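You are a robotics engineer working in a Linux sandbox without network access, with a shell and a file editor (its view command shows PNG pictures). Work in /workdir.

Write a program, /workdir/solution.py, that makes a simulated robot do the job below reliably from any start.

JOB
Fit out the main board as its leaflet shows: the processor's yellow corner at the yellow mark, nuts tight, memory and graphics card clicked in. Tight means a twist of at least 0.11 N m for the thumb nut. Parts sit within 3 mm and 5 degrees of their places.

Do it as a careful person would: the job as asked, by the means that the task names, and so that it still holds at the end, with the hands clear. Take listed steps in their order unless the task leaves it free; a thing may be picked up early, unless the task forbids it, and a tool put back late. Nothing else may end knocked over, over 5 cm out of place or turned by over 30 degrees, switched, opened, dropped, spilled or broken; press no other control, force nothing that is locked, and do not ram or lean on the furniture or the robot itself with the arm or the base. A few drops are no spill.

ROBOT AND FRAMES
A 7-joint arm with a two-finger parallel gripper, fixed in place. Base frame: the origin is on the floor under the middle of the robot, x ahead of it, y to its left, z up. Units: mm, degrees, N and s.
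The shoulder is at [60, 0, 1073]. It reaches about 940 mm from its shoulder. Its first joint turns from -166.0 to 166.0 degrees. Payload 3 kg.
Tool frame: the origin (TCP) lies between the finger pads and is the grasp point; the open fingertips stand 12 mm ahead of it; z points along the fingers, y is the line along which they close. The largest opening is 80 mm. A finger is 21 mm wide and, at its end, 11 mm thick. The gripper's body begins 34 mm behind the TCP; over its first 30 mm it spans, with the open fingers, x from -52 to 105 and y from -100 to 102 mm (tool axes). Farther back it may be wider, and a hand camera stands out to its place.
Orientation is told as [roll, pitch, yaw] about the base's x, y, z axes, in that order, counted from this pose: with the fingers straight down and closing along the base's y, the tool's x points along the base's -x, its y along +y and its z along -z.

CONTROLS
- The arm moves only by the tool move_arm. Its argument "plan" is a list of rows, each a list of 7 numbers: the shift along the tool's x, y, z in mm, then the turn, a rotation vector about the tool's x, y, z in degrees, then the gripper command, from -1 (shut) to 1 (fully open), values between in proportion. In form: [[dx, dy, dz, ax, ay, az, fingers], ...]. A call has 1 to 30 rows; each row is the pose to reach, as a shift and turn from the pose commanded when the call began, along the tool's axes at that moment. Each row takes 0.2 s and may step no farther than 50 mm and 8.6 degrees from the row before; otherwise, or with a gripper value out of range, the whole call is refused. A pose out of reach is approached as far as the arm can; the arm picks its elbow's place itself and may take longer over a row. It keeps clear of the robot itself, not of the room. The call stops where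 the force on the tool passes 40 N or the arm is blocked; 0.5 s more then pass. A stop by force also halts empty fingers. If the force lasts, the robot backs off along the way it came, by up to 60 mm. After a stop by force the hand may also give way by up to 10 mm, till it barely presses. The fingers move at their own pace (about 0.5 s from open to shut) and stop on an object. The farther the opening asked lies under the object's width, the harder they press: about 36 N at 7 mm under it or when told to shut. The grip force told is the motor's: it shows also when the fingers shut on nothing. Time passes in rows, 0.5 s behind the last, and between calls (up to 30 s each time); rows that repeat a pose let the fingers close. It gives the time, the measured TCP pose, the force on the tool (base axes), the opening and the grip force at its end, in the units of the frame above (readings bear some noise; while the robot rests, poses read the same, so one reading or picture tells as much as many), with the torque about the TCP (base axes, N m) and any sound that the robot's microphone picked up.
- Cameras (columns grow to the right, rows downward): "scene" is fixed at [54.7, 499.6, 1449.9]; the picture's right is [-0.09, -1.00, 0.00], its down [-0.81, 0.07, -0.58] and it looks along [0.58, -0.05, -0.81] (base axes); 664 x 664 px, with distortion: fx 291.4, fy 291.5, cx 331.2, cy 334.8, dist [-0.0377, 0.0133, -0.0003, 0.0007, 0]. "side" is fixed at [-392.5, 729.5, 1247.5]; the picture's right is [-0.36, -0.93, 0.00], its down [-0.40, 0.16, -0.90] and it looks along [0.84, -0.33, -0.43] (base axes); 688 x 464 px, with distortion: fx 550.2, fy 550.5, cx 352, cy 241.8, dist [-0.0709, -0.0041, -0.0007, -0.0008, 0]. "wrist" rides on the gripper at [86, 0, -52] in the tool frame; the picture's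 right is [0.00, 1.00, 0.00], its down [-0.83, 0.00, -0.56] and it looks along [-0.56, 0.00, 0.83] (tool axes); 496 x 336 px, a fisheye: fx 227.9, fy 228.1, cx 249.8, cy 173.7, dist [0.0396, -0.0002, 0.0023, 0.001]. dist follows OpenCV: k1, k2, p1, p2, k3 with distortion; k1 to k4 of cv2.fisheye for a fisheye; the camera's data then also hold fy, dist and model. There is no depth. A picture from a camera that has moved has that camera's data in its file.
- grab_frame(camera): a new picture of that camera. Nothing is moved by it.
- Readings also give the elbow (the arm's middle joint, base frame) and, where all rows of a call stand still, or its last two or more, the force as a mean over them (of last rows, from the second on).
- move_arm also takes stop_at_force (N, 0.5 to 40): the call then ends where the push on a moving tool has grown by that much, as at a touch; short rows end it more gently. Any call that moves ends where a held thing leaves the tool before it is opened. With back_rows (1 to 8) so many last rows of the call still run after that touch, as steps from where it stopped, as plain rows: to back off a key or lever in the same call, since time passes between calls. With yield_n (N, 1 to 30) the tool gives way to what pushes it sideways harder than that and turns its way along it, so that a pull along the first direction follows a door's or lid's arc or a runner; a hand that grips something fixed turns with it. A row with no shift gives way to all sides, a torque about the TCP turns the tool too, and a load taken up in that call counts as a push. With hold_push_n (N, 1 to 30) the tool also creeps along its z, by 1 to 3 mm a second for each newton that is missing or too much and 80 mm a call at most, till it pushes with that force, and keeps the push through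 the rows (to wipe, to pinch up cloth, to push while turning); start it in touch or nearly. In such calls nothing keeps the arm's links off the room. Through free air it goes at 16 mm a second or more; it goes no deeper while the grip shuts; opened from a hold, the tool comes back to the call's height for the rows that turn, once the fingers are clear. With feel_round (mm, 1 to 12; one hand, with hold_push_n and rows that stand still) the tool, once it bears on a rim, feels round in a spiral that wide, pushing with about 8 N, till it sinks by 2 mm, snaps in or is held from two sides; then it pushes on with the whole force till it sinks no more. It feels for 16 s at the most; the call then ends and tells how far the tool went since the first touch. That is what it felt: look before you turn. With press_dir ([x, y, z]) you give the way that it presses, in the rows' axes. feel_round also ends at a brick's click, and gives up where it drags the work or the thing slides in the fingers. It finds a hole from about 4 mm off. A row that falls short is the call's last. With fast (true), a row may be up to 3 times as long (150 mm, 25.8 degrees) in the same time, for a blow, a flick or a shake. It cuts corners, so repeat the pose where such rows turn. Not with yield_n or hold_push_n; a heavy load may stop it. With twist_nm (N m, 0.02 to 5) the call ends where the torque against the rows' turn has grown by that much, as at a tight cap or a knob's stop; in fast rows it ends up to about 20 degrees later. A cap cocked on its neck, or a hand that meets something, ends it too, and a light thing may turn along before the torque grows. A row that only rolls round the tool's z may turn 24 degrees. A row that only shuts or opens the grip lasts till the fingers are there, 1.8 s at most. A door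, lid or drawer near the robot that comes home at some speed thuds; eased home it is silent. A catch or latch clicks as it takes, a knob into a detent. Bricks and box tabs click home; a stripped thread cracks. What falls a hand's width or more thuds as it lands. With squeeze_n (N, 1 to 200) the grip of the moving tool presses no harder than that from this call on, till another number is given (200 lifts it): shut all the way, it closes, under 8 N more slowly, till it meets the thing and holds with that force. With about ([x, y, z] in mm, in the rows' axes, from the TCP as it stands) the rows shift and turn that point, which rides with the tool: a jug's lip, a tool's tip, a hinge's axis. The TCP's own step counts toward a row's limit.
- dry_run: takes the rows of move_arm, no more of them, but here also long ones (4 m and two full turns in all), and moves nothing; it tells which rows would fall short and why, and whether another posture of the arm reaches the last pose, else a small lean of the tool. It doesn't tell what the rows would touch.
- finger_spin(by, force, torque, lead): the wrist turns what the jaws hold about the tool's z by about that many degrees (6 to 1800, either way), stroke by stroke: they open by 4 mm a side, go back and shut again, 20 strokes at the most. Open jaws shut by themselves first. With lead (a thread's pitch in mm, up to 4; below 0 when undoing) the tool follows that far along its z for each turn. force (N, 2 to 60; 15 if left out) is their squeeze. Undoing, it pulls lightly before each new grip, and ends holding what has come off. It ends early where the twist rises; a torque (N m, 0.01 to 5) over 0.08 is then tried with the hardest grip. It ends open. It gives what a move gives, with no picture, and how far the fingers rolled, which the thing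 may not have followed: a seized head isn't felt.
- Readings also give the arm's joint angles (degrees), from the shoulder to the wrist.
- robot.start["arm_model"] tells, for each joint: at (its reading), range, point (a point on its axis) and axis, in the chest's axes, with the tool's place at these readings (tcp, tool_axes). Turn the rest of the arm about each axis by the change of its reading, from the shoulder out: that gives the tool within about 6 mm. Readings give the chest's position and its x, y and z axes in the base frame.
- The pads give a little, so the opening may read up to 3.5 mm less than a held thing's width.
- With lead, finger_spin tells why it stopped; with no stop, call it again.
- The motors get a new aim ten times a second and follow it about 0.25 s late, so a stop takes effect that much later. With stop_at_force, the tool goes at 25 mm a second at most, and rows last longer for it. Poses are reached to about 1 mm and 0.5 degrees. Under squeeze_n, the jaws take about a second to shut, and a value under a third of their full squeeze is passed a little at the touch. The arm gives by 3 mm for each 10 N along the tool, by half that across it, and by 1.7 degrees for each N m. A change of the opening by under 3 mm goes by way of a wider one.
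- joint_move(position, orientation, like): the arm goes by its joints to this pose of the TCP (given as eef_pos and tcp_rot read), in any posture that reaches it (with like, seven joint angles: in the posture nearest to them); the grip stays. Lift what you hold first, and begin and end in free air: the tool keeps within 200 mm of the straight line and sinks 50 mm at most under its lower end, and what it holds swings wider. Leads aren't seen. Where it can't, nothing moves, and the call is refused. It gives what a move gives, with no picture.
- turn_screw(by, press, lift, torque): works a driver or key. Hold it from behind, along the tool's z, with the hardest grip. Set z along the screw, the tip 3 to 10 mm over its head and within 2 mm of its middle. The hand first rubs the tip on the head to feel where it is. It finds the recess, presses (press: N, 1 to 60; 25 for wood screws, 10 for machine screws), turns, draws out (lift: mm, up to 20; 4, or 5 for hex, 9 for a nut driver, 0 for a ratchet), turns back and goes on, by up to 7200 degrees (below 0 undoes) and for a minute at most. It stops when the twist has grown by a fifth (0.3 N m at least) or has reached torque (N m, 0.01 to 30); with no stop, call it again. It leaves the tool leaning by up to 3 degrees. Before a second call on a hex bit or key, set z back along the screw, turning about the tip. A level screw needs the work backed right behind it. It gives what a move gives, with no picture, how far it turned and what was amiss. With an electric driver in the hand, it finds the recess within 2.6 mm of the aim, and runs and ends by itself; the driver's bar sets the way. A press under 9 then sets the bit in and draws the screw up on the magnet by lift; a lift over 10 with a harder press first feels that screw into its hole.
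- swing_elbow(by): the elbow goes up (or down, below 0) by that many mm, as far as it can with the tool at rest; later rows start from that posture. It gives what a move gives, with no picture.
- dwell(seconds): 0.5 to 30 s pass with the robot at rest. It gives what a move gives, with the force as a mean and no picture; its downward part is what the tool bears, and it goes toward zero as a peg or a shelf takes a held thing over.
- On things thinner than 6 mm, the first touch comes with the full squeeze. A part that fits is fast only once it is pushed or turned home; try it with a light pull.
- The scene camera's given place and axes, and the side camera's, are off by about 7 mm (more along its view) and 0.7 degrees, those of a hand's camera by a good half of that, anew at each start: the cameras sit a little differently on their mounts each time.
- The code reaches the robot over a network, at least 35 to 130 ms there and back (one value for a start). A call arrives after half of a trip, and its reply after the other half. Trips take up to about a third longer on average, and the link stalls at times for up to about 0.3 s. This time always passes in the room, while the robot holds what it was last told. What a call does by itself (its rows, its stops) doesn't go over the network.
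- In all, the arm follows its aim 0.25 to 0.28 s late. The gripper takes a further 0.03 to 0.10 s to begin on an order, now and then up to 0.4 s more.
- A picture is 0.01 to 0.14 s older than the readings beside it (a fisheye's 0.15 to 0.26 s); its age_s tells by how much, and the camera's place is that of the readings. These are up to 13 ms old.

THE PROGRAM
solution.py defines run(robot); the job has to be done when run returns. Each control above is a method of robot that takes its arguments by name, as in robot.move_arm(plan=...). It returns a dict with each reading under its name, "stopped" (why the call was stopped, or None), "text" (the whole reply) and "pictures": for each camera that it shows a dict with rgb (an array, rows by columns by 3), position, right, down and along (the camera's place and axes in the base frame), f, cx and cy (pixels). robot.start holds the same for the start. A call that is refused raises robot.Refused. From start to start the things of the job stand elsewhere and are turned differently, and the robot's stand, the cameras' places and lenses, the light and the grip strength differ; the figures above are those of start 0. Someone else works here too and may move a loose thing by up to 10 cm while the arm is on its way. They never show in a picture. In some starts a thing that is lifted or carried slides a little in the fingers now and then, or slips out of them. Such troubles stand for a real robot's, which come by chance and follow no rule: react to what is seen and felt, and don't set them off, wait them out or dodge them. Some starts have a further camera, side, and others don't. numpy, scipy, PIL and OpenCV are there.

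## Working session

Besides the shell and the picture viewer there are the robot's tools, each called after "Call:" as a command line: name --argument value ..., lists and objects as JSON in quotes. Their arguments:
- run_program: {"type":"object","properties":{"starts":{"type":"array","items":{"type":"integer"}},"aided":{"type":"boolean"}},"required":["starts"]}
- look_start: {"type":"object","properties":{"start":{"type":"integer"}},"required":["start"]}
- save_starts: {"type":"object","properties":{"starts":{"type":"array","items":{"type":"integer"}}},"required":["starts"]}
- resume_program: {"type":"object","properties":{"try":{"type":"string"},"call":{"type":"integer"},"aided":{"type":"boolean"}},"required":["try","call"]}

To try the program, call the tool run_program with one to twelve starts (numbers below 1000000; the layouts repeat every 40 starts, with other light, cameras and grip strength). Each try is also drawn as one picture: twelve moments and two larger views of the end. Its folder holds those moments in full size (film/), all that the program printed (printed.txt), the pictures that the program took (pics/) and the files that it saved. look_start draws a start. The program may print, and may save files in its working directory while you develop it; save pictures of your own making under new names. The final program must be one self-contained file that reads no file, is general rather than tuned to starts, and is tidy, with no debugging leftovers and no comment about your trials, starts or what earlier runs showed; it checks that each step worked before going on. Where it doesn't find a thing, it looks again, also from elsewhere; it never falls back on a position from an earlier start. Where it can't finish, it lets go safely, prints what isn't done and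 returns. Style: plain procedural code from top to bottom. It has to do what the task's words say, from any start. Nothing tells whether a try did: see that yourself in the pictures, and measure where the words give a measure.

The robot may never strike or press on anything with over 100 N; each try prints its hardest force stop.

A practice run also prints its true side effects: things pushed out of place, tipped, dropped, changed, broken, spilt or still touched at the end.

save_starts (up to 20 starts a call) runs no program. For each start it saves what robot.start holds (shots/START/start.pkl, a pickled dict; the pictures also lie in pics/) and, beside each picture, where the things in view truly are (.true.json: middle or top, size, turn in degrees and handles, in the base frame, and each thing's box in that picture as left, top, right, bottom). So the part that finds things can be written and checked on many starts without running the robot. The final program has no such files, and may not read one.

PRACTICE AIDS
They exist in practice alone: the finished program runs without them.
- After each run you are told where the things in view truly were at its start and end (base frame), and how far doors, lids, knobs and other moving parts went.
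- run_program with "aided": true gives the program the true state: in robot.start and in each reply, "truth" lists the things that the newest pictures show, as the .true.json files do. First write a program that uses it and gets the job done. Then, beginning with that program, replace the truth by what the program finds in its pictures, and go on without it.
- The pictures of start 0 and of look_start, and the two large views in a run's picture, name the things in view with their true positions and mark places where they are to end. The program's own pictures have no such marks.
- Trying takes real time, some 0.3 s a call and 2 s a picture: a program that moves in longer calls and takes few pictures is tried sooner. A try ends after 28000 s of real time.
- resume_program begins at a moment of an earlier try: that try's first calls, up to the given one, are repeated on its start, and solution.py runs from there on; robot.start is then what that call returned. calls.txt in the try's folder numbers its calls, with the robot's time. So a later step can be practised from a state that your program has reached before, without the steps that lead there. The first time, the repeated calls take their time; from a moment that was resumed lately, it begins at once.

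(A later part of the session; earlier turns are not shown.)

Call:
run_program --starts '[212,213,214,217,218,219,220,221,222,223,224,225]'

```text
start 212: the program ran to its end; ended at 399 s after 179 calls; force stops 0; side effects: none; picture: runs/034_start212/film.png
truly, at the start (base frame, mm): main board middle [678.0, 387.0, 765.0], turned -48.0 degrees; processor middle [441.0, 455.0, 760.0], turned -45.0 degrees; water block middle [499.0, 549.0, 767.0], turned 121.0 degrees; thumb nut middle [225.0, 601.0, 753.0], turned -19.0 degrees; thumb nut middle [281.0, 624.0, 753.0], turned 43.0 degrees; thumb nut middle [345.0, 673.0, 753.0], turned 171.0 degrees; thumb nut middle [415.0, 520.0, 762.0], turned -160.0 degrees; memory stick middle [410.0, 648.0, 769.0], turned -45.0 degrees; memory stick middle [445.0, 613.0, 769.0], turned -45.0 degrees; graphics card middle [565.0, 666.0, 805.0], turned -45.0 degrees; parts holder middle [483.0, 582.0, 759.0], turned -45.0 degrees
truly, at the end (base frame, mm): main board middle [666.0, 371.0, 765.0], turned -52.0 degrees; processor middle [580.0, 385.0, 777.0], turned -54.0 degrees; water block middle [499.0, 549.0, 767.0], turned 121.0 degrees; thumb nut middle [225.0, 601.0, 753.0], turned -19.0 degrees; thumb nut middle [281.0, 624.0, 753.0], turned 43.0 degrees; thumb nut middle [345.0, 673.0, 753.0], turned 171.0 degrees; thumb nut middle [415.0, 520.0, 762.0], turned -160.0 degrees; memory stick middle [410.0, 648.0, 769.0], turned -45.0 degrees; memory stick middle [445.0, 613.0, 769.0], turned -45.0 degrees; graphics card middle [565.0, 666.0, 805.0], turned -45.0 degrees; parts holder middle [483.0, 582.0, 759.0], turned -45.0 degrees
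Stopped: the processor cannot be reached where it lies. Not fitted: processor, water block, thumb nut, thumb nut, thumb nut, thumb nut, memory stick, memory stick, graphics card.
END real 384 cpu 96 {'grab_frame': (60, 93), 'move_arm': (119, 178)} fitted 0

start 213: the program ran to its end; ended at 1820 s after 486 calls; force stops 0; side effects: none; picture: runs/034_start213/film.png
truly, at the start (base frame, mm): main board middle [675.0, 378.0, 765.0], turned -150.0 degrees; processor middle [393.0, 531.0, 760.0], turned -48.0 degrees; water block middle [531.0, 554.0, 759.0], turned 43.0 degrees; thumb nut middle [253.0, 554.0, 753.0], turned -102.0 degrees; thumb nut middle [294.0, 594.0, 762.0], turned -132.0 degrees; thumb nut middle [334.0, 467.0, 753.0], turned 143.0 degrees; thumb nut middle [402.0, 610.0, 762.0], turned -142.0 degrees; memory stick middle [373.0, 726.0, 769.0], turned -48.0 degrees; memory stick middle [407.0, 689.0, 769.0], turned -48.0 degrees; graphics card middle [530.0, 734.0, 805.0], turned -48.0 degrees
truly, at the end (base frame, mm): main board middle [662.0, 370.0, 765.0], turned -148.0 degrees; processor middle [649.0, 390.0, 773.0], turned -148.0 degrees; water block middle [649.0, 390.0, 787.0], turned 32.0 degrees; thumb nut middle [595.0, 402.0, 794.0], turned 148.0 degrees; thumb nut middle [637.0, 336.0, 794.0], turned -145.0 degrees; thumb nut middle [661.0, 444.0, 794.0], turned 92.0 degrees; thumb nut middle [703.0, 378.0, 794.0], turned 103.0 degrees; memory stick middle [338.0, 751.0, 749.0], turned 132.0 degrees; memory stick middle [708.0, 427.0, 790.0], turned -148.0 degrees; graphics card middle [527.0, 736.0, 805.0], turned -48.0 degrees
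Stopped: the memory stick cannot be reached where it lies. Not fitted: memory stick, graphics card.
END real 1622 cpu 290 {'grab_frame': (123, 177), 'move_arm': (344, 507), 'finger_spin': (19, 636)} fitted 7

start 214: the program ran to its end; ended at 1507 s after 450 calls; force stops 0; side effects: none; picture: runs/034_start214/film.png
truly, at the start (base frame, mm): main board middle [587.0, 380.0, 765.0], turned -105.0 degrees; processor middle [321.0, 479.0, 760.0], turned -46.0 degrees; water block middle [441.0, 555.0, 764.0], turned 119.0 degrees; thumb nut middle [184.0, 511.0, 753.0], turned -145.0 degrees; thumb nut middle [258.0, 575.0, 762.0], turned -1.0 degrees; thumb nut middle [248.0, 419.0, 753.0], turned -112.0 degrees; thumb nut middle [297.0, 563.0, 762.0], turned -114.0 degrees; memory stick middle [292.0, 673.0, 769.0], turned -46.0 degrees; memory stick middle [327.0, 637.0, 769.0], turned -46.0 degrees; graphics card middle [457.0, 679.0, 805.0], turned -46.0 degrees; keycap middle [626.0, 127.0, 746.0], turned -50.0 degrees; keycap middle [665.0, 166.0, 746.0], turned -39.0 degrees; keycap middle [663.0, 91.0, 746.0], turned -42.0 degrees; keycap middle [704.0, 205.0, 746.0], turned -50.0 degrees; keycap middle [702.0, 129.0, 746.0], turned -45.0 degrees
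truly, at the end (base frame, mm): main board middle [584.0, 379.0, 765.0], turned -104.0 degrees; processor middle [561.0, 385.0, 773.0], turned -104.0 degrees; water block middle [560.0, 384.0, 787.0], turned 76.0 degrees; thumb nut middle [589.0, 337.0, 794.0], turned -165.0 degrees; thumb nut middle [513.0, 357.0, 794.0], turned -45.0 degrees; thumb nut middle [532.0, 432.0, 794.0], turned -133.0 degrees; thumb nut middle [608.0, 413.0, 794.0], turned 173.0 degrees; memory stick middle [544.0, 318.0, 790.0], turned -104.0 degrees; memory stick middle [578.0, 452.0, 790.0], turned -104.0 degrees; graphics card middle [659.0, 349.0, 826.0], turned -104.0 degrees; keycap middle [626.0, 127.0, 746.0], turned -50.0 degrees; keycap middle [665.0, 166.0, 746.0], turned -39.0 degrees; keycap middle [663.0, 91.0, 746.0], turned -42.0 degrees; keycap middle [702.0, 129.0, 746.0], turned -45.0 degrees; keycap middle [704.0, 205.0, 746.0], turned -50.0 degrees
END real 1251 cpu 39 {'grab_frame': (86, 137), 'move_arm': (344, 452), 'finger_spin': (20, 604)} fitted 9

start 217: the program ran to its end; ended at 1248 s after 329 calls; force stops 0; side effects: none; picture: runs/034_start217/film.png
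truly, at the start (base frame, mm): main board middle [564.0, 284.0, 765.0], turned -35.0 degrees; processor middle [351.0, 417.0, 760.0], turned -50.0 degrees; water block middle [433.0, 505.0, 767.0], turned -50.0 degrees; thumb nut middle [267.0, 462.0, 762.0], turned 41.0 degrees; thumb nut middle [221.0, 456.0, 753.0], turned -151.0 degrees; thumb nut middle [343.0, 315.0, 753.0], turned -61.0 degrees; thumb nut middle [311.0, 452.0, 762.0], turned -50.0 degrees; memory stick middle [338.0, 612.0, 769.0], turned -50.0 degrees; memory stick middle [370.0, 574.0, 769.0], turned -50.0 degrees; graphics card middle [494.0, 616.0, 805.0], turned -50.0 degrees; parts holder middle [405.0, 540.0, 759.0], turned -50.0 degrees
truly, at the end (base frame, mm): main board middle [562.0, 284.0, 765.0], turned -35.0 degrees; processor middle [548.0, 264.0, 773.0], turned -35.0 degrees; water block middle [548.0, 264.0, 787.0], turned -35.0 degrees; thumb nut middle [558.0, 210.0, 794.0], turned -4.0 degrees; thumb nut middle [494.0, 255.0, 794.0], turned 150.0 degrees; thumb nut middle [539.0, 319.0, 794.0], turned -134.0 degrees; thumb nut middle [603.0, 274.0, 794.0], turned -163.0 degrees; memory stick middle [605.0, 224.0, 790.0], turned -35.0 degrees; memory stick middle [492.0, 304.0, 790.0], turned -35.0 degrees; graphics card middle [617.0, 344.0, 826.0], turned -35.0 degrees; parts holder middle [404.0, 540.0, 759.0], turned -50.0 degrees
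END real 1092 cpu 29 {'grab_frame': (76, 122), 'move_arm': (233, 312), 'finger_spin': (20, 608)} fitted 9

start 218: the program ran to its end; ended at 1634 s after 429 calls; force stops 0; side effects: none; picture: runs/034_start218/film.png
truly, at the start (base frame, mm): main board middle [613.0, 318.0, 765.0], turned -58.0 degrees; processor middle [405.0, 419.0, 760.0], turned -45.0 degrees; water block middle [497.0, 508.0, 767.0], turned 12.0 degrees; thumb nut middle [310.0, 629.0, 753.0], turned -19.0 degrees; thumb nut middle [223.0, 564.0, 753.0], turned -144.0 degrees; thumb nut middle [272.0, 472.0, 753.0], turned 161.0 degrees; thumb nut middle [362.0, 494.0, 762.0], turned -134.0 degrees; memory stick middle [374.0, 613.0, 769.0], turned -45.0 degrees; memory stick middle [410.0, 577.0, 769.0], turned -45.0 degrees; graphics card middle [530.0, 631.0, 805.0], turned -45.0 degrees; keycap middle [733.0, 92.0, 746.0], turned -50.0 degrees; keycap middle [771.0, 131.0, 746.0], turned -39.0 degrees; keycap middle [769.0, 55.0, 746.0], turned -42.0 degrees; keycap middle [808.0, 94.0, 746.0], turned -45.0 degrees; keycap middle [810.0, 170.0, 746.0], turned -50.0 degrees
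truly, at the end (base frame, mm): main board middle [610.0, 318.0, 765.0], turned -58.0 degrees; processor middle [589.0, 305.0, 773.0], turned -58.0 degrees; water block middle [590.0, 305.0, 787.0], turned 122.0 degrees; thumb nut middle [602.0, 359.0, 794.0], turned -67.0 degrees; thumb nut middle [577.0, 251.0, 794.0], turned 54.0 degrees; thumb nut middle [643.0, 292.0, 794.0], turned 110.0 degrees; thumb nut middle [536.0, 318.0, 794.0], turned 122.0 degrees; memory stick middle [626.0, 246.0, 790.0], turned -58.0 degrees; memory stick middle [553.0, 363.0, 790.0], turned -58.0 degrees; graphics card middle [684.0, 351.0, 826.0], turned -58.0 degrees; keycap middle [733.0, 92.0, 746.0], turned -50.0 degrees; keycap middle [771.0, 131.0, 746.0], turned -39.0 degrees; keycap middle [769.0, 55.0, 746.0], turned -42.0 degrees; keycap middle [808.0, 94.0, 746.0], turned -45.0 degrees; keycap middle [810.0, 170.0, 746.0], turned -50.0 degrees
END real 1331 cpu 49 {'grab_frame': (89, 121), 'move_arm': (318, 434), 'finger_spin': (22, 712)} fitted 9

start 219: the program ran to its end; ended at 1345 s after 333 calls; force stops 0; side effects: none; picture: runs/034_start219/film.png
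truly, at the start (base frame, mm): main board middle [636.0, 368.0, 765.0], turned -45.0 degrees; processor middle [374.0, 438.0, 760.0], turned -46.0 degrees; water block middle [479.0, 502.0, 764.0], turned 8.0 degrees; thumb nut middle [144.0, 601.0, 753.0], turned 134.0 degrees; thumb nut middle [269.0, 650.0, 753.0], turned -83.0 degrees; thumb nut middle [304.0, 523.0, 762.0], turned 7.0 degrees; thumb nut middle [321.0, 447.0, 762.0], turned 129.0 degrees; memory stick middle [346.0, 632.0, 769.0], turned -46.0 degrees; memory stick middle [381.0, 596.0, 769.0], turned -46.0 degrees; graphics card middle [502.0, 647.0, 805.0], turned -46.0 degrees; parts holder middle [418.0, 565.0, 759.0], turned -46.0 degrees
truly, at the end (base frame, mm): main board middle [633.0, 368.0, 765.0], turned -45.0 degrees; processor middle [616.0, 351.0, 773.0], turned -45.0 degrees; water block middle [615.0, 352.0, 787.0], turned -45.0 degrees; thumb nut middle [616.0, 406.0, 794.0], turned 42.0 degrees; thumb nut middle [671.0, 351.0, 794.0], turned 144.0 degrees; thumb nut middle [616.0, 296.0, 794.0], turned -12.0 degrees; thumb nut middle [561.0, 351.0, 794.0], turned 83.0 degrees; memory stick middle [665.0, 302.0, 790.0], turned -45.0 degrees; memory stick middle [567.0, 399.0, 790.0], turned -45.0 degrees; graphics card middle [697.0, 417.0, 826.0], turned -45.0 degrees; parts holder middle [417.0, 565.0, 759.0], turned -46.0 degrees
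END real 1176 cpu 46 {'grab_frame': (77, 111), 'move_arm': (237, 328), 'finger_spin': (19, 676)} fitted 9

start 220: the program ran to its end; ended at 1494 s after 409 calls; force stops 0; side effects: none; picture: runs/034_start220/film.png
truly, at the start (base frame, mm): main board middle [482.0, 377.0, 765.0], turned -142.0 degrees; processor middle [316.0, 505.0, 760.0], turned -46.0 degrees; water block middle [416.0, 608.0, 767.0], turned 164.0 degrees; thumb nut middle [238.0, 624.0, 762.0], turned 57.0 degrees; thumb nut middle [141.0, 552.0, 753.0], turned 40.0 degrees; thumb nut middle [223.0, 577.0, 762.0], turned 56.0 degrees; thumb nut middle [247.0, 542.0, 762.0], turned -83.0 degrees; memory stick middle [289.0, 699.0, 769.0], turned -46.0 degrees; memory stick middle [324.0, 663.0, 769.0], turned -46.0 degrees; graphics card middle [445.0, 714.0, 805.0], turned -46.0 degrees; parts holder middle [361.0, 631.0, 759.0], turned -46.0 degrees
truly, at the end (base frame, mm): main board middle [481.0, 376.0, 765.0], turned -142.0 degrees; processor middle [466.0, 395.0, 773.0], turned -142.0 degrees; water block middle [466.0, 395.0, 787.0], turned -141.0 degrees; thumb nut middle [459.0, 340.0, 794.0], turned -30.0 degrees; thumb nut middle [472.0, 450.0, 794.0], turned -33.0 degrees; thumb nut middle [411.0, 402.0, 794.0], turned -78.0 degrees; thumb nut middle [521.0, 389.0, 794.0], turned 107.0 degrees; memory stick middle [412.0, 353.0, 790.0], turned -142.0 degrees; memory stick middle [520.0, 438.0, 790.0], turned -142.0 degrees; graphics card middle [522.0, 307.0, 826.0], turned -142.0 degrees; parts holder middle [359.0, 633.0, 759.0], turned -47.0 degrees
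END real 1269 cpu 39 {'grab_frame': (88, 131), 'move_arm': (301, 442), 'finger_spin': (20, 636)} fitted 9

start 221: the program ran to its end; ended at 1327 s after 331 calls; force stops 0; side effects: none; picture: runs/034_start221/film.png
truly, at the start (base frame, mm): main board middle [612.0, 391.0, 765.0], turned -49.0 degrees; processor middle [405.0, 490.0, 760.0], turned -45.0 degrees; water block middle [496.0, 545.0, 764.0], turned 124.0 degrees; thumb nut middle [305.0, 600.0, 762.0], turned -116.0 degrees; thumb nut middle [180.0, 637.0, 753.0], turned -164.0 degrees; thumb nut middle [337.0, 547.0, 762.0], turned -45.0 degrees; thumb nut middle [314.0, 512.0, 753.0], turned -155.0 degrees; memory stick middle [374.0, 684.0, 769.0], turned -45.0 degrees; memory stick middle [410.0, 648.0, 769.0], turned -45.0 degrees; graphics card middle [530.0, 701.0, 805.0], turned -45.0 degrees; arcade stick case middle [179.0, 829.0, 786.0], turned -45.0 degrees; parts holder middle [448.0, 617.0, 759.0], turned -45.0 degrees
truly, at the end (base frame, mm): main board middle [610.0, 390.0, 765.0], turned -50.0 degrees; processor middle [592.0, 375.0, 773.0], turned -50.0 degrees; water block middle [592.0, 374.0, 787.0], turned 130.0 degrees; thumb nut middle [588.0, 319.0, 794.0], turned -177.0 degrees; thumb nut middle [647.0, 370.0, 794.0], turned 57.0 degrees; thumb nut middle [537.0, 379.0, 794.0], turned -163.0 degrees; thumb nut middle [597.0, 429.0, 794.0], turned 147.0 degrees; memory stick middle [637.0, 322.0, 790.0], turned -49.0 degrees; memory stick middle [548.0, 427.0, 790.0], turned -50.0 degrees; graphics card middle [679.0, 434.0, 826.0], turned -50.0 degrees; arcade stick case middle [179.0, 829.0, 786.0], turned -45.0 degrees; parts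 holder middle [447.0, 620.0, 759.0], turned -46.0 degrees
END real 1134 cpu 36 {'grab_frame': (74, 110), 'move_arm': (237, 315), 'finger_spin': (20, 659)} fitted 9

start 222: the program ran to its end; ended at 1634 s after 446 calls; force stops 0; side effects: none; picture: runs/034_start222/film.png
truly, at the start (base frame, mm): main board middle [548.0, 537.0, 765.0], turned -134.0 degrees; processor middle [299.0, 566.0, 760.0], turned -39.0 degrees; water block middle [346.0, 639.0, 765.0], turned -128.0 degrees; thumb nut middle [163.0, 782.0, 753.0], turned 57.0 degrees; thumb nut middle [101.0, 708.0, 753.0], turned -65.0 degrees; thumb nut middle [114.0, 633.0, 753.0], turned 149.0 degrees; thumb nut middle [170.0, 574.0, 753.0], turned 7.0 degrees; memory stick middle [249.0, 756.0, 769.0], turned -39.0 degrees; memory stick middle [287.0, 724.0, 769.0], turned -39.0 degrees; graphics card middle [402.0, 789.0, 805.0], turned -39.0 degrees
truly, at the end (base frame, mm): main board middle [536.0, 527.0, 765.0], turned -132.0 degrees; processor middle [519.0, 543.0, 773.0], turned -132.0 degrees; water block middle [519.0, 543.0, 787.0], turned -131.0 degrees; thumb nut middle [574.0, 546.0, 794.0], turned -105.0 degrees; thumb nut middle [522.0, 487.0, 794.0], turned -149.0 degrees; thumb nut middle [464.0, 539.0, 794.0], turned -3.0 degrees; thumb nut middle [515.0, 598.0, 794.0], turned -56.0 degrees; memory stick middle [473.0, 491.0, 790.0], turned -132.0 degrees; memory stick middle [565.0, 594.0, 790.0], turned -132.0 degrees; graphics card middle [589.0, 465.0, 826.0], turned -132.0 degrees
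END real 1377 cpu 52 {'grab_frame': (88, 135), 'move_arm': (339, 467), 'finger_spin': (19, 713)} fitted 9

start 223: the program ran to its end; ended at 1469 s after 451 calls; force stops 0; side effects: none; picture: runs/034_start223/film.png
truly, at the start (base frame, mm): main board middle [682.0, 441.0, 765.0], turned 43.0 degrees; processor middle [382.0, 457.0, 760.0], turned -42.0 degrees; water block middle [465.0, 567.0, 767.0], turned -62.0 degrees; thumb nut middle [204.0, 591.0, 753.0], turned 140.0 degrees; thumb nut middle [221.0, 505.0, 753.0], turned 170.0 degrees; thumb nut middle [277.0, 483.0, 753.0], turned 118.0 degrees; thumb nut middle [374.0, 524.0, 762.0], turned 174.0 degrees; memory stick middle [342.0, 649.0, 769.0], turned -42.0 degrees; memory stick middle [379.0, 615.0, 769.0], turned -42.0 degrees; graphics card middle [496.0, 674.0, 805.0], turned -42.0 degrees; parts holder middle [418.0, 586.0, 759.0], turned -42.0 degrees
truly, at the end (base frame, mm): main board middle [641.0, 399.0, 765.0], turned 43.0 degrees; processor middle [657.0, 381.0, 773.0], turned 43.0 degrees; water block middle [658.0, 381.0, 787.0], turned 43.0 degrees; thumb nut middle [660.0, 436.0, 794.0], turned 35.0 degrees; thumb nut middle [637.0, 352.0, 775.0], turned -106.0 degrees; thumb nut middle [713.0, 379.0, 794.0], turned 21.0 degrees; thumb nut middle [656.0, 326.0, 794.0], turned 139.0 degrees; memory stick middle [342.0, 649.0, 769.0], turned -42.0 degrees; memory stick middle [379.0, 615.0, 769.0], turned -42.0 degrees; graphics card middle [496.0, 674.0, 805.0], turned -42.0 degrees; parts holder middle [418.0, 586.0, 759.0], turned -42.0 degrees
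Stopped: the thumb nut cannot be reached where it lies. Not fitted: thumb nut, memory stick, memory stick, graphics card.
END real 1246 cpu 148 {'grab_frame': (144, 193), 'move_arm': (292, 389), 'finger_spin': (15, 493)} fitted 5

start 224: the program ran to its end; ended at 403 s after 176 calls; force stops 0; side effects: none; picture: runs/034_start224/film.png
truly, at the start (base frame, mm): main board middle [571.0, 282.0, 765.0], turned -46.0 degrees; processor middle [299.0, 384.0, 760.0], turned -45.0 degrees; water block middle [441.0, 423.0, 759.0], turned -164.0 degrees; thumb nut middle [275.0, 670.0, 753.0], turned -51.0 degrees; thumb nut middle [220.0, 613.0, 753.0], turned -151.0 degrees; thumb nut middle [297.0, 495.0, 762.0], turned 68.0 degrees; thumb nut middle [216.0, 480.0, 762.0], turned 141.0 degrees; memory stick middle [268.0, 577.0, 769.0], turned -45.0 degrees; memory stick middle [304.0, 542.0, 769.0], turned -45.0 degrees; graphics card middle [424.0, 595.0, 805.0], turned -45.0 degrees; arcade stick case middle [73.0, 723.0, 786.0], turned -45.0 degrees; parts holder middle [342.0, 511.0, 759.0], turned -45.0 degrees
truly, at the end (base frame, mm): main board middle [571.0, 282.0, 765.0], turned -46.0 degrees; processor middle [517.0, 291.0, 770.0], turned -47.0 degrees; water block middle [441.0, 423.0, 759.0], turned -164.0 degrees; thumb nut middle [275.0, 670.0, 753.0], turned -51.0 degrees; thumb nut middle [220.0, 613.0, 753.0], turned -151.0 degrees; thumb nut middle [297.0, 495.0, 762.0], turned 68.0 degrees; thumb nut middle [216.0, 480.0, 762.0], turned 141.0 degrees; memory stick middle [268.0, 577.0, 769.0], turned -45.0 degrees; memory stick middle [304.0, 542.0, 769.0], turned -45.0 degrees; graphics card middle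 [424.0, 595.0, 805.0], turned -45.0 degrees; arcade stick case middle [73.0, 723.0, 786.0], turned -45.0 degrees; parts holder middle [342.0, 511.0, 759.0], turned -45.0 degrees
Stopped: the processor cannot be reached where it lies. Not fitted: processor, water block, thumb nut, thumb nut, thumb nut, thumb nut, memory stick, memory stick, graphics card.
END real 409 cpu 95 {'grab_frame': (62, 103), 'move_arm': (114, 181)} fitted 0

start 225: the program ran to its end; ended at 1249 s after 326 calls; force stops 0; side effects: none; picture: runs/034_start225/film.png
truly, at the start (base frame, mm): main board middle [508.0, 414.0, 765.0], turned -37.0 degrees; processor middle [249.0, 449.0, 760.0], turned -45.0 degrees; water block middle [323.0, 545.0, 767.0], turned -45.0 degrees; thumb nut middle [120.0, 663.0, 753.0], turned 155.0 degrees; thumb nut middle [92.0, 616.0, 753.0], turned 42.0 degrees; thumb nut middle [104.0, 504.0, 753.0], turned 72.0 degrees; thumb nut middle [232.0, 498.0, 762.0], turned 174.0 degrees; memory stick middle [218.0, 643.0, 769.0], turned -45.0 degrees; memory stick middle [254.0, 608.0, 769.0], turned -45.0 degrees; graphics card middle [374.0, 661.0, 805.0], turned -45.0 degrees; parts holder middle [292.0, 577.0, 759.0], turned -45.0 degrees
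truly, at the end (base frame, mm): main board middle [507.0, 413.0, 765.0], turned -37.0 degrees; processor middle [493.0, 394.0, 773.0], turned -36.0 degrees; water block middle [493.0, 394.0, 787.0], turned -37.0 degrees; thumb nut middle [485.0, 449.0, 794.0], turned 52.0 degrees; thumb nut middle [548.0, 402.0, 794.0], turned -87.0 degrees; thumb nut middle [501.0, 340.0, 794.0], turned 71.0 degrees; thumb nut middle [439.0, 386.0, 794.0], turned 99.0 degrees; memory stick middle [549.0, 353.0, 790.0], turned -37.0 degrees; memory stick middle [438.0, 435.0, 790.0], turned -37.0 degrees; graphics card middle [564.0, 472.0, 826.0], turned -36.0 degrees; parts holder middle [291.0, 577.0, 759.0], turned -45.0 degrees
END real 1100 cpu 52 {'grab_frame': (77, 115), 'move_arm': (229, 322), 'finger_spin': (20, 607)} fitted 9
```

```bash
cd /workdir; for s in 212 224; do echo "=== $s"; grep -v '^board\|^aim' runs/034_start$s/log.txt | cut -c1-200 | head -70; done
```

```text
=== 212
  #0 t=4
  #1 t=8
  #2 t=12
  #3 t=16
  #4 t=20
calibrated (677.89 387.07 766.83 | yaw -48.49 tilt 0.00) [ 87.65   2.99 -57.56]
  #5 t=25
holder (482.97 582.84 749.00 | yaw -45.20 tilt 0.00) 0.48
  #6 t=33
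survey 
   thumb nut (416.08 521.93 762.01 | yaw 180.00 tilt 180.00) 0.96 
   water block (498.76 549.14 765.74 | yaw -58.70 tilt 0.18) 0.95 
   thumb nut (345.33 673.26 752.99 | yaw -0.00 tilt 0.02) 0.90 
   thumb nut (225.90 600.95 752.98 | yaw 0.00 tilt 0.03) 0.90 
   graphics card (566.75 665.03 805.24 | yaw -45.33 tilt 0.85) 0.89 
   thumb nut (280.96 625.74 752.98 | yaw -0.00 tilt 0.01) 0.87 
   memory stick (444.82 612.52 769.44 | yaw -45.22 tilt 0.01) 0.85 
   processor (439.58 454.94 764.60 | yaw -44.98 tilt 0.01) 0.85 
   memory stick (408.89 647.45 769.55 | yaw -45.63 tilt 0.02) 0.76
===== processor
  #7 t=38
drag board [-21.29 -21.14   0.  ] 17 22
   adrift (3.55 -1.49 0.03 | -0.11 0.60 -1.33) {'stop_at_force': 25}
dragged t 56.0 F [6.54, 7.98, 0.34] M [0.17, -0.26, -0.79] w 18.1 28.7 |  
   adrift (-4.04 0.69 -0.91 | -0.59 -0.50 1.11) {}
  #8 t=61
  #9 t=65
see processor (440.41 453.93 760.95 | yaw -45.33 tilt 0.11) [0.89] 
grasp processor 1 (0.00 0.00 8.50 | 127.28 -127.28 -0.00) w 40 52 tool (440.43 453.92 769.45 | yaw 44.67 tilt 0.11)
  #10 t=70
see processor (440.49 454.56 760.37 | yaw -45.13 tilt 0.43) [0.86] 
shut t 77.7 F [-0.31, 0.05, -0.33] M [0.04, 0.02, -0.01] w 38.7 27.6 |  
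   STOP set_in/travel/follow/<genexpr>/send stopped in row 10: the held thing left the tool; the commanded pose is now the measured one None t 82.2 [0.9, -1.5, -0.3] [573.7, 390.6, 824.5]
TROUBLE the arm was stopped on its way
 t 82.2 F [0.9, -1.5, -0.3] M [0.18, 0.1, -0.03] w 0.0 19.6 | stopped in row 10: the held thing left the tool; the command 
  #11 t=87
   adrift (-2.76 -3.12 0.46 | -0.09 0.20 0.25) {}
  #12 t=92
holder (483.07 583.07 749.00 | yaw -45.16 tilt 0.00) 0.48
  #13 t=102
survey 
   thumb nut (413.01 524.84 756.95 | yaw 24.39 tilt 90.03) 0.95 
   water block (498.57 549.07 765.82 | yaw -58.66 tilt 0.18) 0.93 
   thumb nut (281.91 624.83 753.00 | yaw 0.00 tilt 0.01) 0.92 
   thumb nut (225.91 601.46 752.99 | yaw 0.00 tilt 0.03) 0.90 
   graphics card (566.68 664.97 805.03 | yaw -45.54 tilt 0.68) 0.87 
   memory stick (409.48 648.11 769.45 | yaw -45.26 tilt 0.01) 0.86 
   memory stick (444.87 612.79 769.48 | yaw -45.31 tilt 0.01) 0.83 
   thumb nut (345.37 673.18 752.99 | yaw -0.00 tilt 0.03) 0.83 
   processor (474.05 437.07 753.40 | yaw -44.01 tilt 0.08) 0.83
  #14 t=106
see processor (474.91 436.26 752.14 | yaw -45.12 tilt 0.12) [0.9] 
grasp processor 53 (0.00 0.00 10.00 | 180.00 -0.00 0.00) w 40 52 tool (474.93 436.25 762.14 | yaw 134.88 tilt 0.12)
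  #15 t=110
see processor (474.92 436.37 751.53 | yaw -45.10 tilt 0.12) [0.88] 
shut t 122.5 F [0.17, 0.1, 0.18] M [-0.01, -0.01, -0.01] w 38.6 28.0 |  
   STOP set_in/travel/follow/<genexpr>/send stopped in row 12: the held thing left the tool; the commanded pose is now the measured one None t 127.3 [0.1, 0.1, -0.1] [645.8, 356.4, 812.3]
TROUBLE the arm was stopped on its way
 t 127.3 F [1.99, 0.37, -1.02] M [-0.02, 0.0, -0.01] w 0.0 20.3 | stopped in row 12: the held thing left the tool; the command 
  #16 t=134
  #17 t=139
holder (483.27 583.14 749.00 | yaw -45.16 tilt 0.00) 0.5
  #18 t=153
survey 
   water block (498.80 549.06 765.61 | yaw 121.36 tilt 0.16) 0.95 
   thumb nut (226.39 601.32 752.99 | yaw 0.00 tilt 0.03) 0.89 
   thumb nut (411.16 526.55 757.04 | yaw -144.14 tilt 89.99) 0.88 
   memory stick (409.70 648.03 769.43 | yaw -45.23 tilt 0.01) 0.87 
   graphics card (566.57 664.83 805.20 | yaw -45.19 tilt 0.61) 0.87 
   thumb nut (281.33 625.48 752.99 | yaw 0.00 tilt 0.02) 0.86 
=== 224
  #0 t=6
  #1 t=11
  #2 t=14
  #3 t=18
  #4 t=22
calibrated (570.48 282.14 768.19 | yaw -46.18 tilt 0.00) [ 85.53  -1.53 -43.9 ]
  #5 t=27
holder (341.66 511.94 748.99 | yaw -44.87 tilt 0.00) 0.51
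  #6 t=36
survey 
   graphics card (424.99 595.28 805.70 | yaw -45.02 tilt 0.70) 0.85 
   thumb nut (297.16 495.88 762.00 | yaw -0.00 tilt 0.01) 0.85 
   water block (441.98 423.05 758.05 | yaw -164.53 tilt 9.62) 0.84 
   thumb nut (219.79 613.13 753.00 | yaw -0.00 tilt 0.03) 0.84 
   thumb nut (215.19 480.18 762.00 | yaw -0.00 tilt 0.01) 0.81 
   memory stick (303.57 542.55 769.41 | yaw -44.98 tilt 0.03) 0.80 
   processor (299.22 384.09 765.13 | yaw -44.81 tilt 0.04) 0.80 
   memory stick (267.91 578.05 769.51 | yaw -44.70 tilt 0.01) 0.78 
   thumb nut (274.86 671.52 753.00 | yaw 0.00 tilt 0.00) 0.77
===== processor
  #7 t=39
see processor (299.69 383.38 761.79 | yaw -45.15 tilt 0.22) [0.85] 
grasp processor 1 (0.00 0.00 8.50 | 127.28 -127.28 -0.00) w 40 52 tool (299.67 383.35 770.29 | yaw 44.85 tilt 0.22)
  #8 t=43
see processor (299.43 383.98 761.18 | yaw -44.97 tilt 0.72) [0.88] 
shut t 51.5 F [0.03, 0.0, -0.01] M [-0.02, -0.01, 0.01] w 38.9 37.8 |  
   STOP set_in/travel/follow/<genexpr>/send stopped in row 13: the held thing left the tool; the commanded pose is now the measured one None t 56.6 [0.7, -3.1, -1.1] [535.3, 271.3, 824.4]
TROUBLE the arm was stopped on its way
 t 56.6 F [0.7, -3.1, -1.1] M [0.16, 0.09, 0.0] w 0.0 29.6 | stopped in row 13: the held thing left the tool; the command 
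   adrift (-0.08 -3.23 1.43 | -0.22 0.03 0.46) {}
  #9 t=61
  #10 t=67
holder (341.40 511.82 748.99 | yaw -44.91 tilt 0.00) 0.51
  #11 t=80
survey 
   memory stick (267.27 577.66 769.51 | yaw -45.15 tilt 0.01) 0.93 
   thumb nut (296.72 495.49 762.00 | yaw -0.00 tilt 0.02) 0.92 
   graphics card (424.65 594.87 805.83 | yaw -45.00 tilt 0.56) 0.86 
   thumb nut (274.82 669.47 752.98 | yaw 0.00 tilt 0.03) 0.86 
   thumb nut (219.57 614.04 753.01 | yaw -0.00 tilt 0.02) 0.82 
   thumb nut (214.38 480.14 762.00 | yaw -0.00 tilt 0.01) 0.81 
   memory stick (302.91 542.11 769.56 | yaw -45.18 tilt 0.02) 0.80 
   water block (441.59 422.78 758.19 | yaw 15.58 tilt 9.31) 0.77 
   processor (515.17 291.90 772.03 | yaw -48.65 tilt 3.80) 0.72
  #12 t=84
  #13 t=88
see processor (517.50 291.58 770.22 | yaw -46.71 tilt 0.15) [0.77, 0.81] 
grasp processor 249 (0.00 0.00 11.00 | 127.28 -127.28 -0.00) w 40 52 tool (517.50 291.55 781.22 | yaw 43.29 tilt 0.15)
  #14 t=93
see processor (517.54 291.41 770.24 | yaw -46.76 tilt 0.19) [0.85, 0.83] 
TROUBLE the hand met something on its way to the processor
 t 97.9 F [-0.3, 0.1, 0.7] M [0.03, 0.04, 0.04] w 52.1 0.1 | stopped in row 10: the force on the tool changed by as much  
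  #15 t=103
  #16 t=108
holder (341.42 511.81 748.98 | yaw -44.92 tilt 0.00) 0.52
  #17 t=122
survey 
   memory stick (267.42 578.06 769.45 | yaw -44.89 tilt 0.01) 0.90 
   thumb nut (296.55 495.36 762.01 | yaw -0.00 tilt 0.01) 0.89 
   thumb nut (274.89 669.41 752.99 | yaw 0.00 tilt 0.01) 0.86 
   graphics card (424.66 595.01 805.91 | yaw -45.02 tilt 0.56) 0.86 
   thumb nut (219.36 614.25 752.99 | yaw -0.00 tilt 0.02) 0.85 
   thumb nut (214.39 480.29 762.00 | yaw -0.00 tilt 0.01) 0.81 
   water block (441.54 422.88 758.49 | yaw 15.38 tilt 9.29) 0.80 
   memory stick (302.70 542.08 769.56 | yaw -44.88 tilt 0.01) 0.80 
   processor (515.38 291.80 772.14 | yaw -48.54 tilt 3.73) 0.71
  #18 t=126
  #19 t=130
see processor (517.27 291.27 770.42 | yaw -46.37 tilt 0.44) [0.81, 0.83] 
grasp processor 308 (0.00 0.00 8.50 | 127.28 -127.28 -0.00) w 40 46 tool (517.28 291.21 778.92 | yaw 43.63 tilt 0.44)
```

```bash
cd /workdir; for s in 213; do echo "=== $s"; grep -v '^board\|^aim' runs/034_start$s/log.txt | sed -n '/===== memory/,$p' | cut -c1-200 | head -90; done;  echo === 223; grep -v '^board\|^aim' runs/034_start223/log.txt | grep -n -B8 -A40 -m1 TROUBLE | cut -c1-200
```

```text
=== 213
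===== memory stick
  #61 t=1214
holder (442.39 656.57 748.99 | yaw -48.22 tilt 0.00) 0.68
drag holder [-14.91 -13.33   0.  ] 30 19
dragged t 1232.9 F [3.8, 3.3, 0.39] M [0.02, 0.07, -0.17] w 29.7 39.1 |  
  #62 t=1239
see memory stick (395.29 677.75 769.21 | yaw -48.98 tilt 0.06) [0.78] 
grasp memory stick 6 (0.00 0.00 12.50 | 127.28 -127.28 -0.00) w 7 19 tool (395.30 677.77 781.71 | yaw 41.02 tilt 0.06)
  #63 t=1244
see memory stick (395.69 678.74 768.61 | yaw -48.95 tilt 0.05) [0.81] 
shut t 1252.2 F [0.12, 0.14, 0.06] M [0.01, -0.02, 0.0] w 6.3 39.2 |  
   STOP go/move/follow/<genexpr>/send stopped in row 7: the held thing left the tool; the commanded pose is now the measured one None t 1254.6 [-0.2, -0.3, -0.1] [395.6, 678.7, 806.0]
TROUBLE the arm was stopped on its way
 t 1254.6 F [-0.11, -0.17, -0.07] M [0.01, 0.01, 0.0] w 0.2 30.3 | stopped in row 7: the held thing left the tool; the commande 
  #64 t=1262
  #65 t=1268
holder (429.77 645.33 748.99 | yaw -48.77 tilt 0.00) 0.56
  #66 t=1274
survey 
   memory stick (394.26 676.99 769.44 | yaw -48.87 tilt 0.01) 0.88 
   graphics card (518.87 722.03 805.16 | yaw -48.97 tilt 0.54) 0.87 
   memory stick (362.20 715.30 769.43 | yaw -49.14 tilt 0.02) 0.73
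  #67 t=1276
see memory stick (394.70 677.41 769.31 | yaw -49.01 tilt 0.01) [0.72] 
grasp memory stick 6 (0.00 0.00 12.50 | 127.28 -127.28 -0.00) w 7 19 tool (394.70 677.42 781.81 | yaw 40.99 tilt 0.01)
  #68 t=1281
see memory stick (395.12 678.06 769.01 | yaw -48.87 tilt 0.14) [0.8] 
shut t 1289.3 F [-0.06, 0.03, 0.0] M [0.0, 0.05, -0.01] w 6.3 38.9 |  
  #69 t=1296
held (-0.01 -0.26 0.18 | -0.05 -0.08 -0.16) 0.84
  #70 t=1299
held (-0.01 0.04 -0.02 | 0.02 0.02 0.02) 0.77
down (-0.57 0.29 9.06 | 0.12 0.02 -0.01) t 1301.0 F [0.9, -2.3, 1.0] M [-0.05, 0.03, 0.07] w 6.3 39.3 | stopped in row 7: the force on the tool changed by as much a 
   adrift (0.13 0.35 -5.10 | 0.10 -0.10 0.10) {'hold_push_n': 9, 'press_dir': [0.005235963831419579, -0.0017453044413689102, 0.9999847691815925]}
lean (-0.27 0.42 3.96 | 0.02 0.12 0.09) t 1303.0 F [0.21, -3.26, 5.49] M [-0.03, 0.08, 0.04] w 6.3 39.0 |  
   heard snap t 1305.2
   adrift (-0.05 -0.11 -4.90 | 0.10 0.00 0.00) {'hold_push_n': 15, 'press_dir': [0.003490651415223732, -0.0034906301489807763, 0.9999878153526974]}
press t 1305.2 F [-1.7, -4.66, 11.94] M [-0.04, 0.15, 0.04] w 6.3 38.8 |  {'heard': 'snap'}
   adrift (0.02 -0.22 -0.10 | 0.00 0.00 0.00) {'hold_push_n': 22, 'press_dir': [0.003490651415223732, -0.005235931932136121, 0.9999801999887296]}
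press t 1307.4 F [-5.57, -7.07, 20.57] M [-0.12, 0.19, 0.02] w 6.3 39.0 |  
   adrift (0.06 0.28 0.00 | -0.10 0.00 -0.00) {'hold_push_n': 2, 'press_dir': [0.003490651415223732, -0.005235931932136121, 0.9999801999887296]}
  #71 t=1312
fitted? memory stick (-0.24 0.37 -0.24 | 0.08 -0.07 0.01) 0.84
===== memory stick
  #72 t=1317
see memory stick (362.51 716.09 769.23 | yaw -49.03 tilt 0.04) [0.83] 
grasp memory stick 6 (0.00 0.00 12.50 | 127.28 -127.28 -0.00) w 7 19 tool (362.52 716.10 781.73 | yaw 40.97 tilt 0.04)
  #73 t=1322
see memory stick (362.68 716.14 769.37 | yaw -48.91 tilt 0.06) [0.82] 
shut t 1333.6 F [-0.06, 0.01, -0.02] M [-0.01, 0.0, 0.0] w 6.4 38.9 |  
   STOP set_in/travel/follow/<genexpr>/send stopped in row 7: the held thing left the tool; the commanded pose is now the measured one None t 1337.7 [2.4, -0.9, 1.6] [414.5, 635.6, 856.0]
TROUBLE the arm was stopped on its way
 t 1337.7 F [2.4, -0.9, 1.6] M [0.1, 0.19, 0.0] w 0.3 28.1 | stopped in row 7: the held thing left the tool; the commande 
  #74 t=1344
   adrift (-0.98 -3.86 -0.27 | 0.13 -0.06 0.20) {}
  #75 t=1350
holder (429.84 645.71 748.99 | yaw -48.73 tilt 0.00) 0.54
  #76 t=1368
  #77 t=1381
survey 
   graphics card (518.97 722.44 805.03 | yaw -49.06 tilt 0.59) 0.89 
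   memory stick (331.99 742.55 743.84 | yaw -46.87 tilt 103.16) 0.69
  #78 t=1393
  #79 t=1398
see memory stick (333.50 739.74 748.83 | yaw -45.99 tilt 104.50) [0.54, 0.52] fallen
TROUBLE the memory stick cannot be reached where it lies
 t 1397.8 F [0.0, 0.1, 0.15] M [-0.01, 0.0, -0.04] w 80.0 0.1 |  
  #80 t=1409
   adrift (3.49 2.46 0.47 | 0.07 -0.06 -0.19) {}
  #81 t=1414
holder (429.43 645.60 748.99 | yaw -48.84 tilt 0.00) 0.55
  #82 t=1431
survey 
   graphics card (518.68 722.13 805.18 | yaw -49.10 tilt 0.57) 0.90 
   memory stick (333.25 738.73 750.25 | yaw -45.38 tilt 104.26) 0.73
  #83 t=1445
  #84 t=1449
see memory stick (333.19 739.68 748.82 | yaw -45.95 tilt 104.46) [0.56, 0.54] fallen
TROUBLE the memory stick cannot be reached where it lies
 t 1449.2 F [-0.13, 0.21, 0.07] M [0.02, -0.03, 0.03] w 80.0 0.1 |  
  #85 t=1461
  #86 t=1466
holder (429.50 645.85 748.99 | yaw -48.75 tilt 0.00) 0.54
   adrift (-2.19 -2.86 0.21 | 0.06 0.04 0.22) {}
  #87 t=1487
survey 
   graphics card (518.75 722.41 805.02 | yaw -49.12 tilt 0.64) 0.89 
   memory stick (332.46 742.25 744.31 | yaw -46.35 tilt 103.11) 0.74
  #88 t=1501
  #89 t=1505
=== 223
61-grasp thumb nut 0 (0.00 0.00 7.00 | 127.28 -127.28 -0.00) w 15 27 tool (221.77 503.90 759.97 | yaw 90.00 tilt 0.01)
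62-  #21 t=153
63-see thumb nut (221.69 504.15 752.89 | yaw 0.00 tilt 0.04) [0.76, 0.74] 
64-shut t 164.9 F [0.05, -0.19, -0.1] M [0.0, -0.02, 0.03] w 14.6 23.8 |  
65-   adrift (-1.23 -0.97 -3.67 | 0.31 0.24 -0.15) {}
66-  #22 t=172
67-slid? 0.0 0.09
68-held (0.00 -0.00 0.00 | -0.00 -0.00 0.00) 0.0
69:TROUBLE the thumb nut is not seen in the hand
70- t 171.9 F [0.17, -0.28, -0.13] M [-0.01, 0.02, 0.0] w 0.1 19.1 |  
71-  #23 t=177
72-  #24 t=183
73-holder (417.85 588.06 749.00 | yaw -41.57 tilt 0.00) 0.48
74-  #25 t=193
75-  #26 t=201
76-survey 
77-   thumb nut (204.50 587.90 752.99 | yaw 0.00 tilt 0.03) 0.88 
78-   thumb nut (373.58 524.04 762.00 | yaw 0.00 tilt 0.01) 0.83 
79-   graphics card (496.02 674.70 804.99 | yaw -41.78 tilt 0.79) 0.82 
80-   memory stick (377.93 614.83 769.48 | yaw -41.38 tilt 0.01) 0.78 
81-   memory stick (340.33 647.94 769.46 | yaw -41.49 tilt 0.01) 0.78 
82-   thumb nut (278.54 481.64 752.99 | yaw -0.00 tilt 0.01) 0.77 
83-   thumb nut (637.36 354.22 773.26 | yaw -121.24 tilt 67.20) 0.73 
84-   thumb nut (727.00 100.91 754.92 | yaw -139.71 tilt 29.40) 0.56 
85-   thumb nut (913.76 183.79 752.82 | yaw -141.63 tilt 116.92) 0.56
86-  #27 t=206
87-see thumb nut (373.74 523.74 761.96 | yaw 0.00 tilt 0.03) [0.89, 0.87] 
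88-grasp thumb nut 0 (0.00 0.00 7.00 | 109.58 -142.80 -0.00) w 15 27 tool (373.74 523.73 768.96 | yaw 75.00 tilt 0.03)
89-  #28 t=210
90-see thumb nut (373.60 523.76 761.78 | yaw -0.00 tilt 0.04) [0.81, 0.79] 
91-shut t 220.3 F [-0.04, 0.13, 0.19] M [0.0, 0.0, 0.01] w 14.6 24.3 |  
92-  #29 t=226
93-held (0.14 0.31 0.19 | -0.06 0.02 0.00) 0.82
94-  #30 t=231
95-held (0.05 -0.03 0.09 | 0.02 0.01 0.00) 0.87
96-down (-0.14 -0.47 5.31 | -0.23 -0.04 0.04) t 233.1 F [0.3, -0.9, 0.3] M [0.04, 0.05, 0.01] w 14.7 23.5 | stopped in row 8: the force on the tool changed by as much a 
97-spin {'by': 1200.0, 'force': 20, 'torque': 0.08} (-0.11 -0.30 21.00 | 0.56 0.05 -95.56) t 296.7 F [0.2, -0.19, -0.03] M [0.01, -0.03, -0.02] w 24.8 0.1 |  {'fingers rolled': '1070.0', 'strokes': '7
98-  #31 t=297
99-fitted? thumb nut (0.07 -0.53 1.85 | -0.09 0.28 0.00) 0.79
100-spin {'by': 1192.7306883050765, 'force': 20, 'torque': 0.08} (-0.35 0.55 16.63 | 0.43 0.70 -95.63) t 368.0 F [0.04, 0.15, 0.16] M [0.03, 0.0, -0.01] w 24.8 0.0 |  {'fingers rolled': '1080.0', 'str
101-  #32 t=368
102-fitted? thumb nut (-0.00 -0.08 0.17 | -0.07 0.13 -0.00) 0.86
103-spin {'by': 435.5009181257776, 'force': 20, 'torque': 0.08} (-0.14 0.48 16.65 | -0.10 0.18 59.82) t 394.1 F [0.09, -0.23, 0.02] M [0.01, 0.02, 0.03] w 24.8 0.1 | the twist at the wrist rose to the
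104-  #33 t=394
105-fitted? thumb nut (-0.02 0.00 0.33 | -0.04 -0.03 0.00) 0.83
106-spin {'by': 400, 'force': 60, 'torque': 0.22} (-0.28 -0.45 16.83 | 0.08 0.12 19.91) t 438.0 F [-0.12, -0.04, -0.04] M [0.0, -0.02, -0.01] w 23.8 0.1 |  {'fingers rolled': '400.0', 'strokes': '4'}
107-spin {'by': 60, 'force': 60, 'torque': 0.13} (0.32 -0.33 17.23 | 0.01 -0.20 5.91) t 459.8 F [0.24, -0.04, -0.17] M [0.02, -0.01, -0.02] w 24.5 0.1 | the twist at the wrist rose to the torque asked
108-  #34 t=460
109-fitted? thumb nut (0.27 0.04 0.03 | 0.08 -0.00 0.00) 0.79
```

```bash
cd /workdir; grep -v '^board\|^aim' runs/034_start212/log.txt | sed -n 70,110p | cut -c1-200; echo; grep -v '^board\|^aim' runs/034_start223/log.txt | grep -n -B3 -A3 "TROUBLE" | cut -c1-200 | head -70; cat dev/mont.py | head -30
```

```text
   thumb nut (281.33 625.48 752.99 | yaw 0.00 tilt 0.02) 0.86 
   thumb nut (345.94 672.65 753.00 | yaw -0.00 tilt 0.01) 0.85 
   memory stick (445.19 612.90 769.41 | yaw -45.21 tilt 0.02) 0.83 
   processor (580.28 382.67 772.93 | yaw -54.82 tilt 15.50) 0.75 
   thumb nut (555.52 376.86 779.21 | yaw -58.15 tilt 67.62) 0.62 
   thumb nut (793.95 101.53 754.41 | yaw -121.29 tilt 36.18) 0.61 
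   thumb nut (630.00 352.51 780.32 | yaw 40.16 tilt 34.38) 0.49
  #19 t=158
  #20 t=162
see processor (579.78 384.67 776.12 | yaw -53.36 tilt 17.18) [0.72, 0.21] fallen
grasp processor 379 (0.00 0.00 8.50 | 180.00 -0.00 0.00) w 40 46 tool (581.29 382.66 784.24 | yaw 126.64 tilt 17.18)
  #21 t=170
see processor (579.61 384.58 776.32 | yaw -53.78 tilt 16.79) [0.7, 0.69] fallen
TROUBLE the hand met something on its way to the processor
 t 175.3 F [-0.9, 0.0, 1.7] M [-0.01, 0.05, 0.01] w 46.0 0.6 | stopped in row 10: the force on the tool changed by as much  
  #22 t=183
  #23 t=188
holder (483.38 583.09 749.00 | yaw -45.11 tilt 0.00) 0.52
  #24 t=197
survey 
   memory stick (409.75 648.38 769.41 | yaw -45.26 tilt 0.01) 0.96 
   water block (498.97 549.17 765.39 | yaw 121.39 tilt 0.16) 0.95 
   thumb nut (345.89 672.54 753.00 | yaw 0.00 tilt 0.01) 0.91 
   thumb nut (226.15 601.18 752.99 | yaw 0.00 tilt 0.03) 0.90 
   thumb nut (281.61 625.13 752.99 | yaw 0.00 tilt 0.02) 0.89 
   graphics card (566.50 664.94 805.49 | yaw -45.07 tilt 0.58) 0.88 
   memory stick (445.10 612.74 769.45 | yaw -45.13 tilt 0.00) 0.83 
   processor (580.47 382.86 773.54 | yaw -54.74 tilt 16.64) 0.74 
   thumb nut (556.18 375.77 777.00 | yaw 162.62 tilt 122.21) 0.68
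  #25 t=201
  #26 t=205
see processor (579.71 384.80 776.48 | yaw -53.58 tilt 16.71) [0.72, 0.2] fallen
grasp processor 348 (0.00 0.00 11.00 | 127.28 -127.28 -0.00) w 40 52 tool (581.66 382.31 787.01 | yaw 36.27 tilt 16.71)
  #27 t=210
see processor (579.75 384.97 776.50 | yaw -53.68 tilt 16.34) [0.75, 0.73] fallen
TROUBLE the hand met something on its way to the processor
 t 216.2 F [0.0, -0.9, 1.3] M [-0.03, -0.02, -0.02] w 51.8 0.1 | stopped in row 10: the force on the tool changed by as much  
  #28 t=222
  #29 t=226
holder (482.78 583.14 748.99 | yaw -45.09 tilt 0.00) 0.51
  #30 t=235

66-  #22 t=172
67-slid? 0.0 0.09
68-held (0.00 -0.00 0.00 | -0.00 -0.00 0.00) 0.0
69:TROUBLE the thumb nut is not seen in the hand
70- t 171.9 F [0.17, -0.28, -0.13] M [-0.01, 0.02, 0.0] w 0.1 19.1 |  
71-  #23 t=177
72-  #24 t=183
--
173-  #55 t=1004
174-  #56 t=1008
175-see thumb nut (636.61 351.77 775.13 | yaw -157.91 tilt 84.65) [0.58, 0.55] fallen
176:TROUBLE the thumb nut cannot be reached where it lies
177- t 1008.0 F [-0.23, -0.06, 0.18] M [-0.01, 0.02, -0.01] w 31.6 0.1 |  
178-  #57 t=1015
179-  #58 t=1020
--
192-  #64 t=1050
193-  #65 t=1055
194-see thumb nut (728.73 93.77 751.11 | yaw -119.96 tilt 123.95) [0.14, 0.29] fallen
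195:TROUBLE the thumb nut is no longer where it was seen
196- t 1054.7 F [0.02, 0.08, 0.03] M [0.03, -0.01, 0.01] w 79.7 0.0 |  
197-  #66 t=1062
198-  #67 t=1066
--
211-   thumb nut (630.56 355.62 780.38 | yaw -180.00 tilt 180.00) 0.59
212-  #74 t=1100
213-see thumb nut (-67.01 866.54 751.92 | yaw 80.42 tilt 113.75) [0.2, 0.31] fallen
214:TROUBLE the thumb nut is no longer where it was seen
215- t 1100.1 F [0.0, 0.14, -0.29] M [0.02, 0.01, -0.01] w 79.7 0.1 |  
216-  #75 t=1110
217-  #76 t=1115
--
233-  #83 t=1151
234-  #84 t=1155
235-see thumb nut (64.82 786.11 766.13 | yaw 114.45 tilt 42.59) [0.06, 0.16] fallen
236:TROUBLE the thumb nut is no longer where it was seen
237- t 1155.0 F [0.06, 0.28, 0.14] M [-0.01, 0.04, -0.03] w 79.7 0.1 |  
238-  #85 t=1165
239-  #86 t=1170
--
260-  #95 t=1218
261-  #96 t=1222
262-see thumb nut (721.46 404.60 775.37 | yaw -147.44 tilt 90.01) [np.float64(0.11), 0.21] 
263:TROUBLE the thumb nut is no longer where it was seen
264- t 1221.8 F [-0.14, -0.43, -0.19] M [-0.01, -0.01, 0.0] w 79.7 0.0 |  
265-  #97 t=1228
266-  #98 t=1233
--
281-see thumb nut (33.99 983.70 750.91 | yaw -23.77 tilt 74.19) [0.34, 0.47] fallen
282-  #106 t=1271
283-see thumb nut (35.48 975.11 755.34 | yaw -19.77 tilt 83.75) [0.39, 0.44] fallen
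284:TROUBLE the thumb nut is no longer where it was seen
285- t 1270.7 F [0.15, 0.02, 0.11] M [0.0, 0.0, 0.01] w 79.7 0.0 |  
286-  #107 t=1281
287-  #108 t=1286
--
304-  #117 t=1329
305-  #118 t=1333
306-see thumb nut (636.99 352.09 775.31 | yaw -108.03 tilt 89.99) [0.54, 0.6] 
307:TROUBLE the thumb nut cannot be reached where it lies
308- t 1333.2 F [-0.22, -0.18, 0.14] M [-0.02, 0.01, -0.02] w 79.7 0.1 |  
309-  #119 t=1341
310-  #120 t=1346
--
318-  #122 t=1358
319-  #123 t=1362
320-see thumb nut (637.11 352.49 775.47 | yaw -104.43 tilt 89.99) [0.55, 0.63] 
321:TROUBLE the thumb nut cannot be reached where it lies
322- t 1361.9 F [-0.19, -0.23, -0.01] M [0.02, -0.02, 0.01] w 79.7 0.0 |  
323-  #124 t=1369
import sys,cv2,numpy as np
def mont(files,cols,scale,out='/tmp/m.png',crop=None):
    ims=[]
    for f in files:
        im=cv2.imread(f) if isinstance(f,str) else f
        if crop: im=im[crop[1]:crop[3],crop[0]:crop[2]]
        im=cv2.resize(im,None,fx=scale,fy=scale,interpolation=cv2.INTER_CUBIC if scale>=1 else cv2.INTER_AREA)
        if isinstance(f,str): cv2.putText(im,f.split('/')[-1][:-4],(4,14),0,0.5,(0,255,255),1)
        ims.append(im)
    H=max(i.shape[0] for i in ims);W=max(i.shape[1] for i in ims)
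    ims=[np.pad(i,((0,H-i.shape[0]),(0,W-i.shape[1]),(0,0))) for i in ims]
    while len(ims)%cols: ims.append(ims[0]*0)
    cv2.imwrite(out,np.vstack([np.hstack(ims[i:i+cols]) for i in range(0,len(ims),cols)]))
if __name__=='__main__':
    mont(sys.argv[3:],int(sys.argv[1]),float(sys.argv[2]))
```

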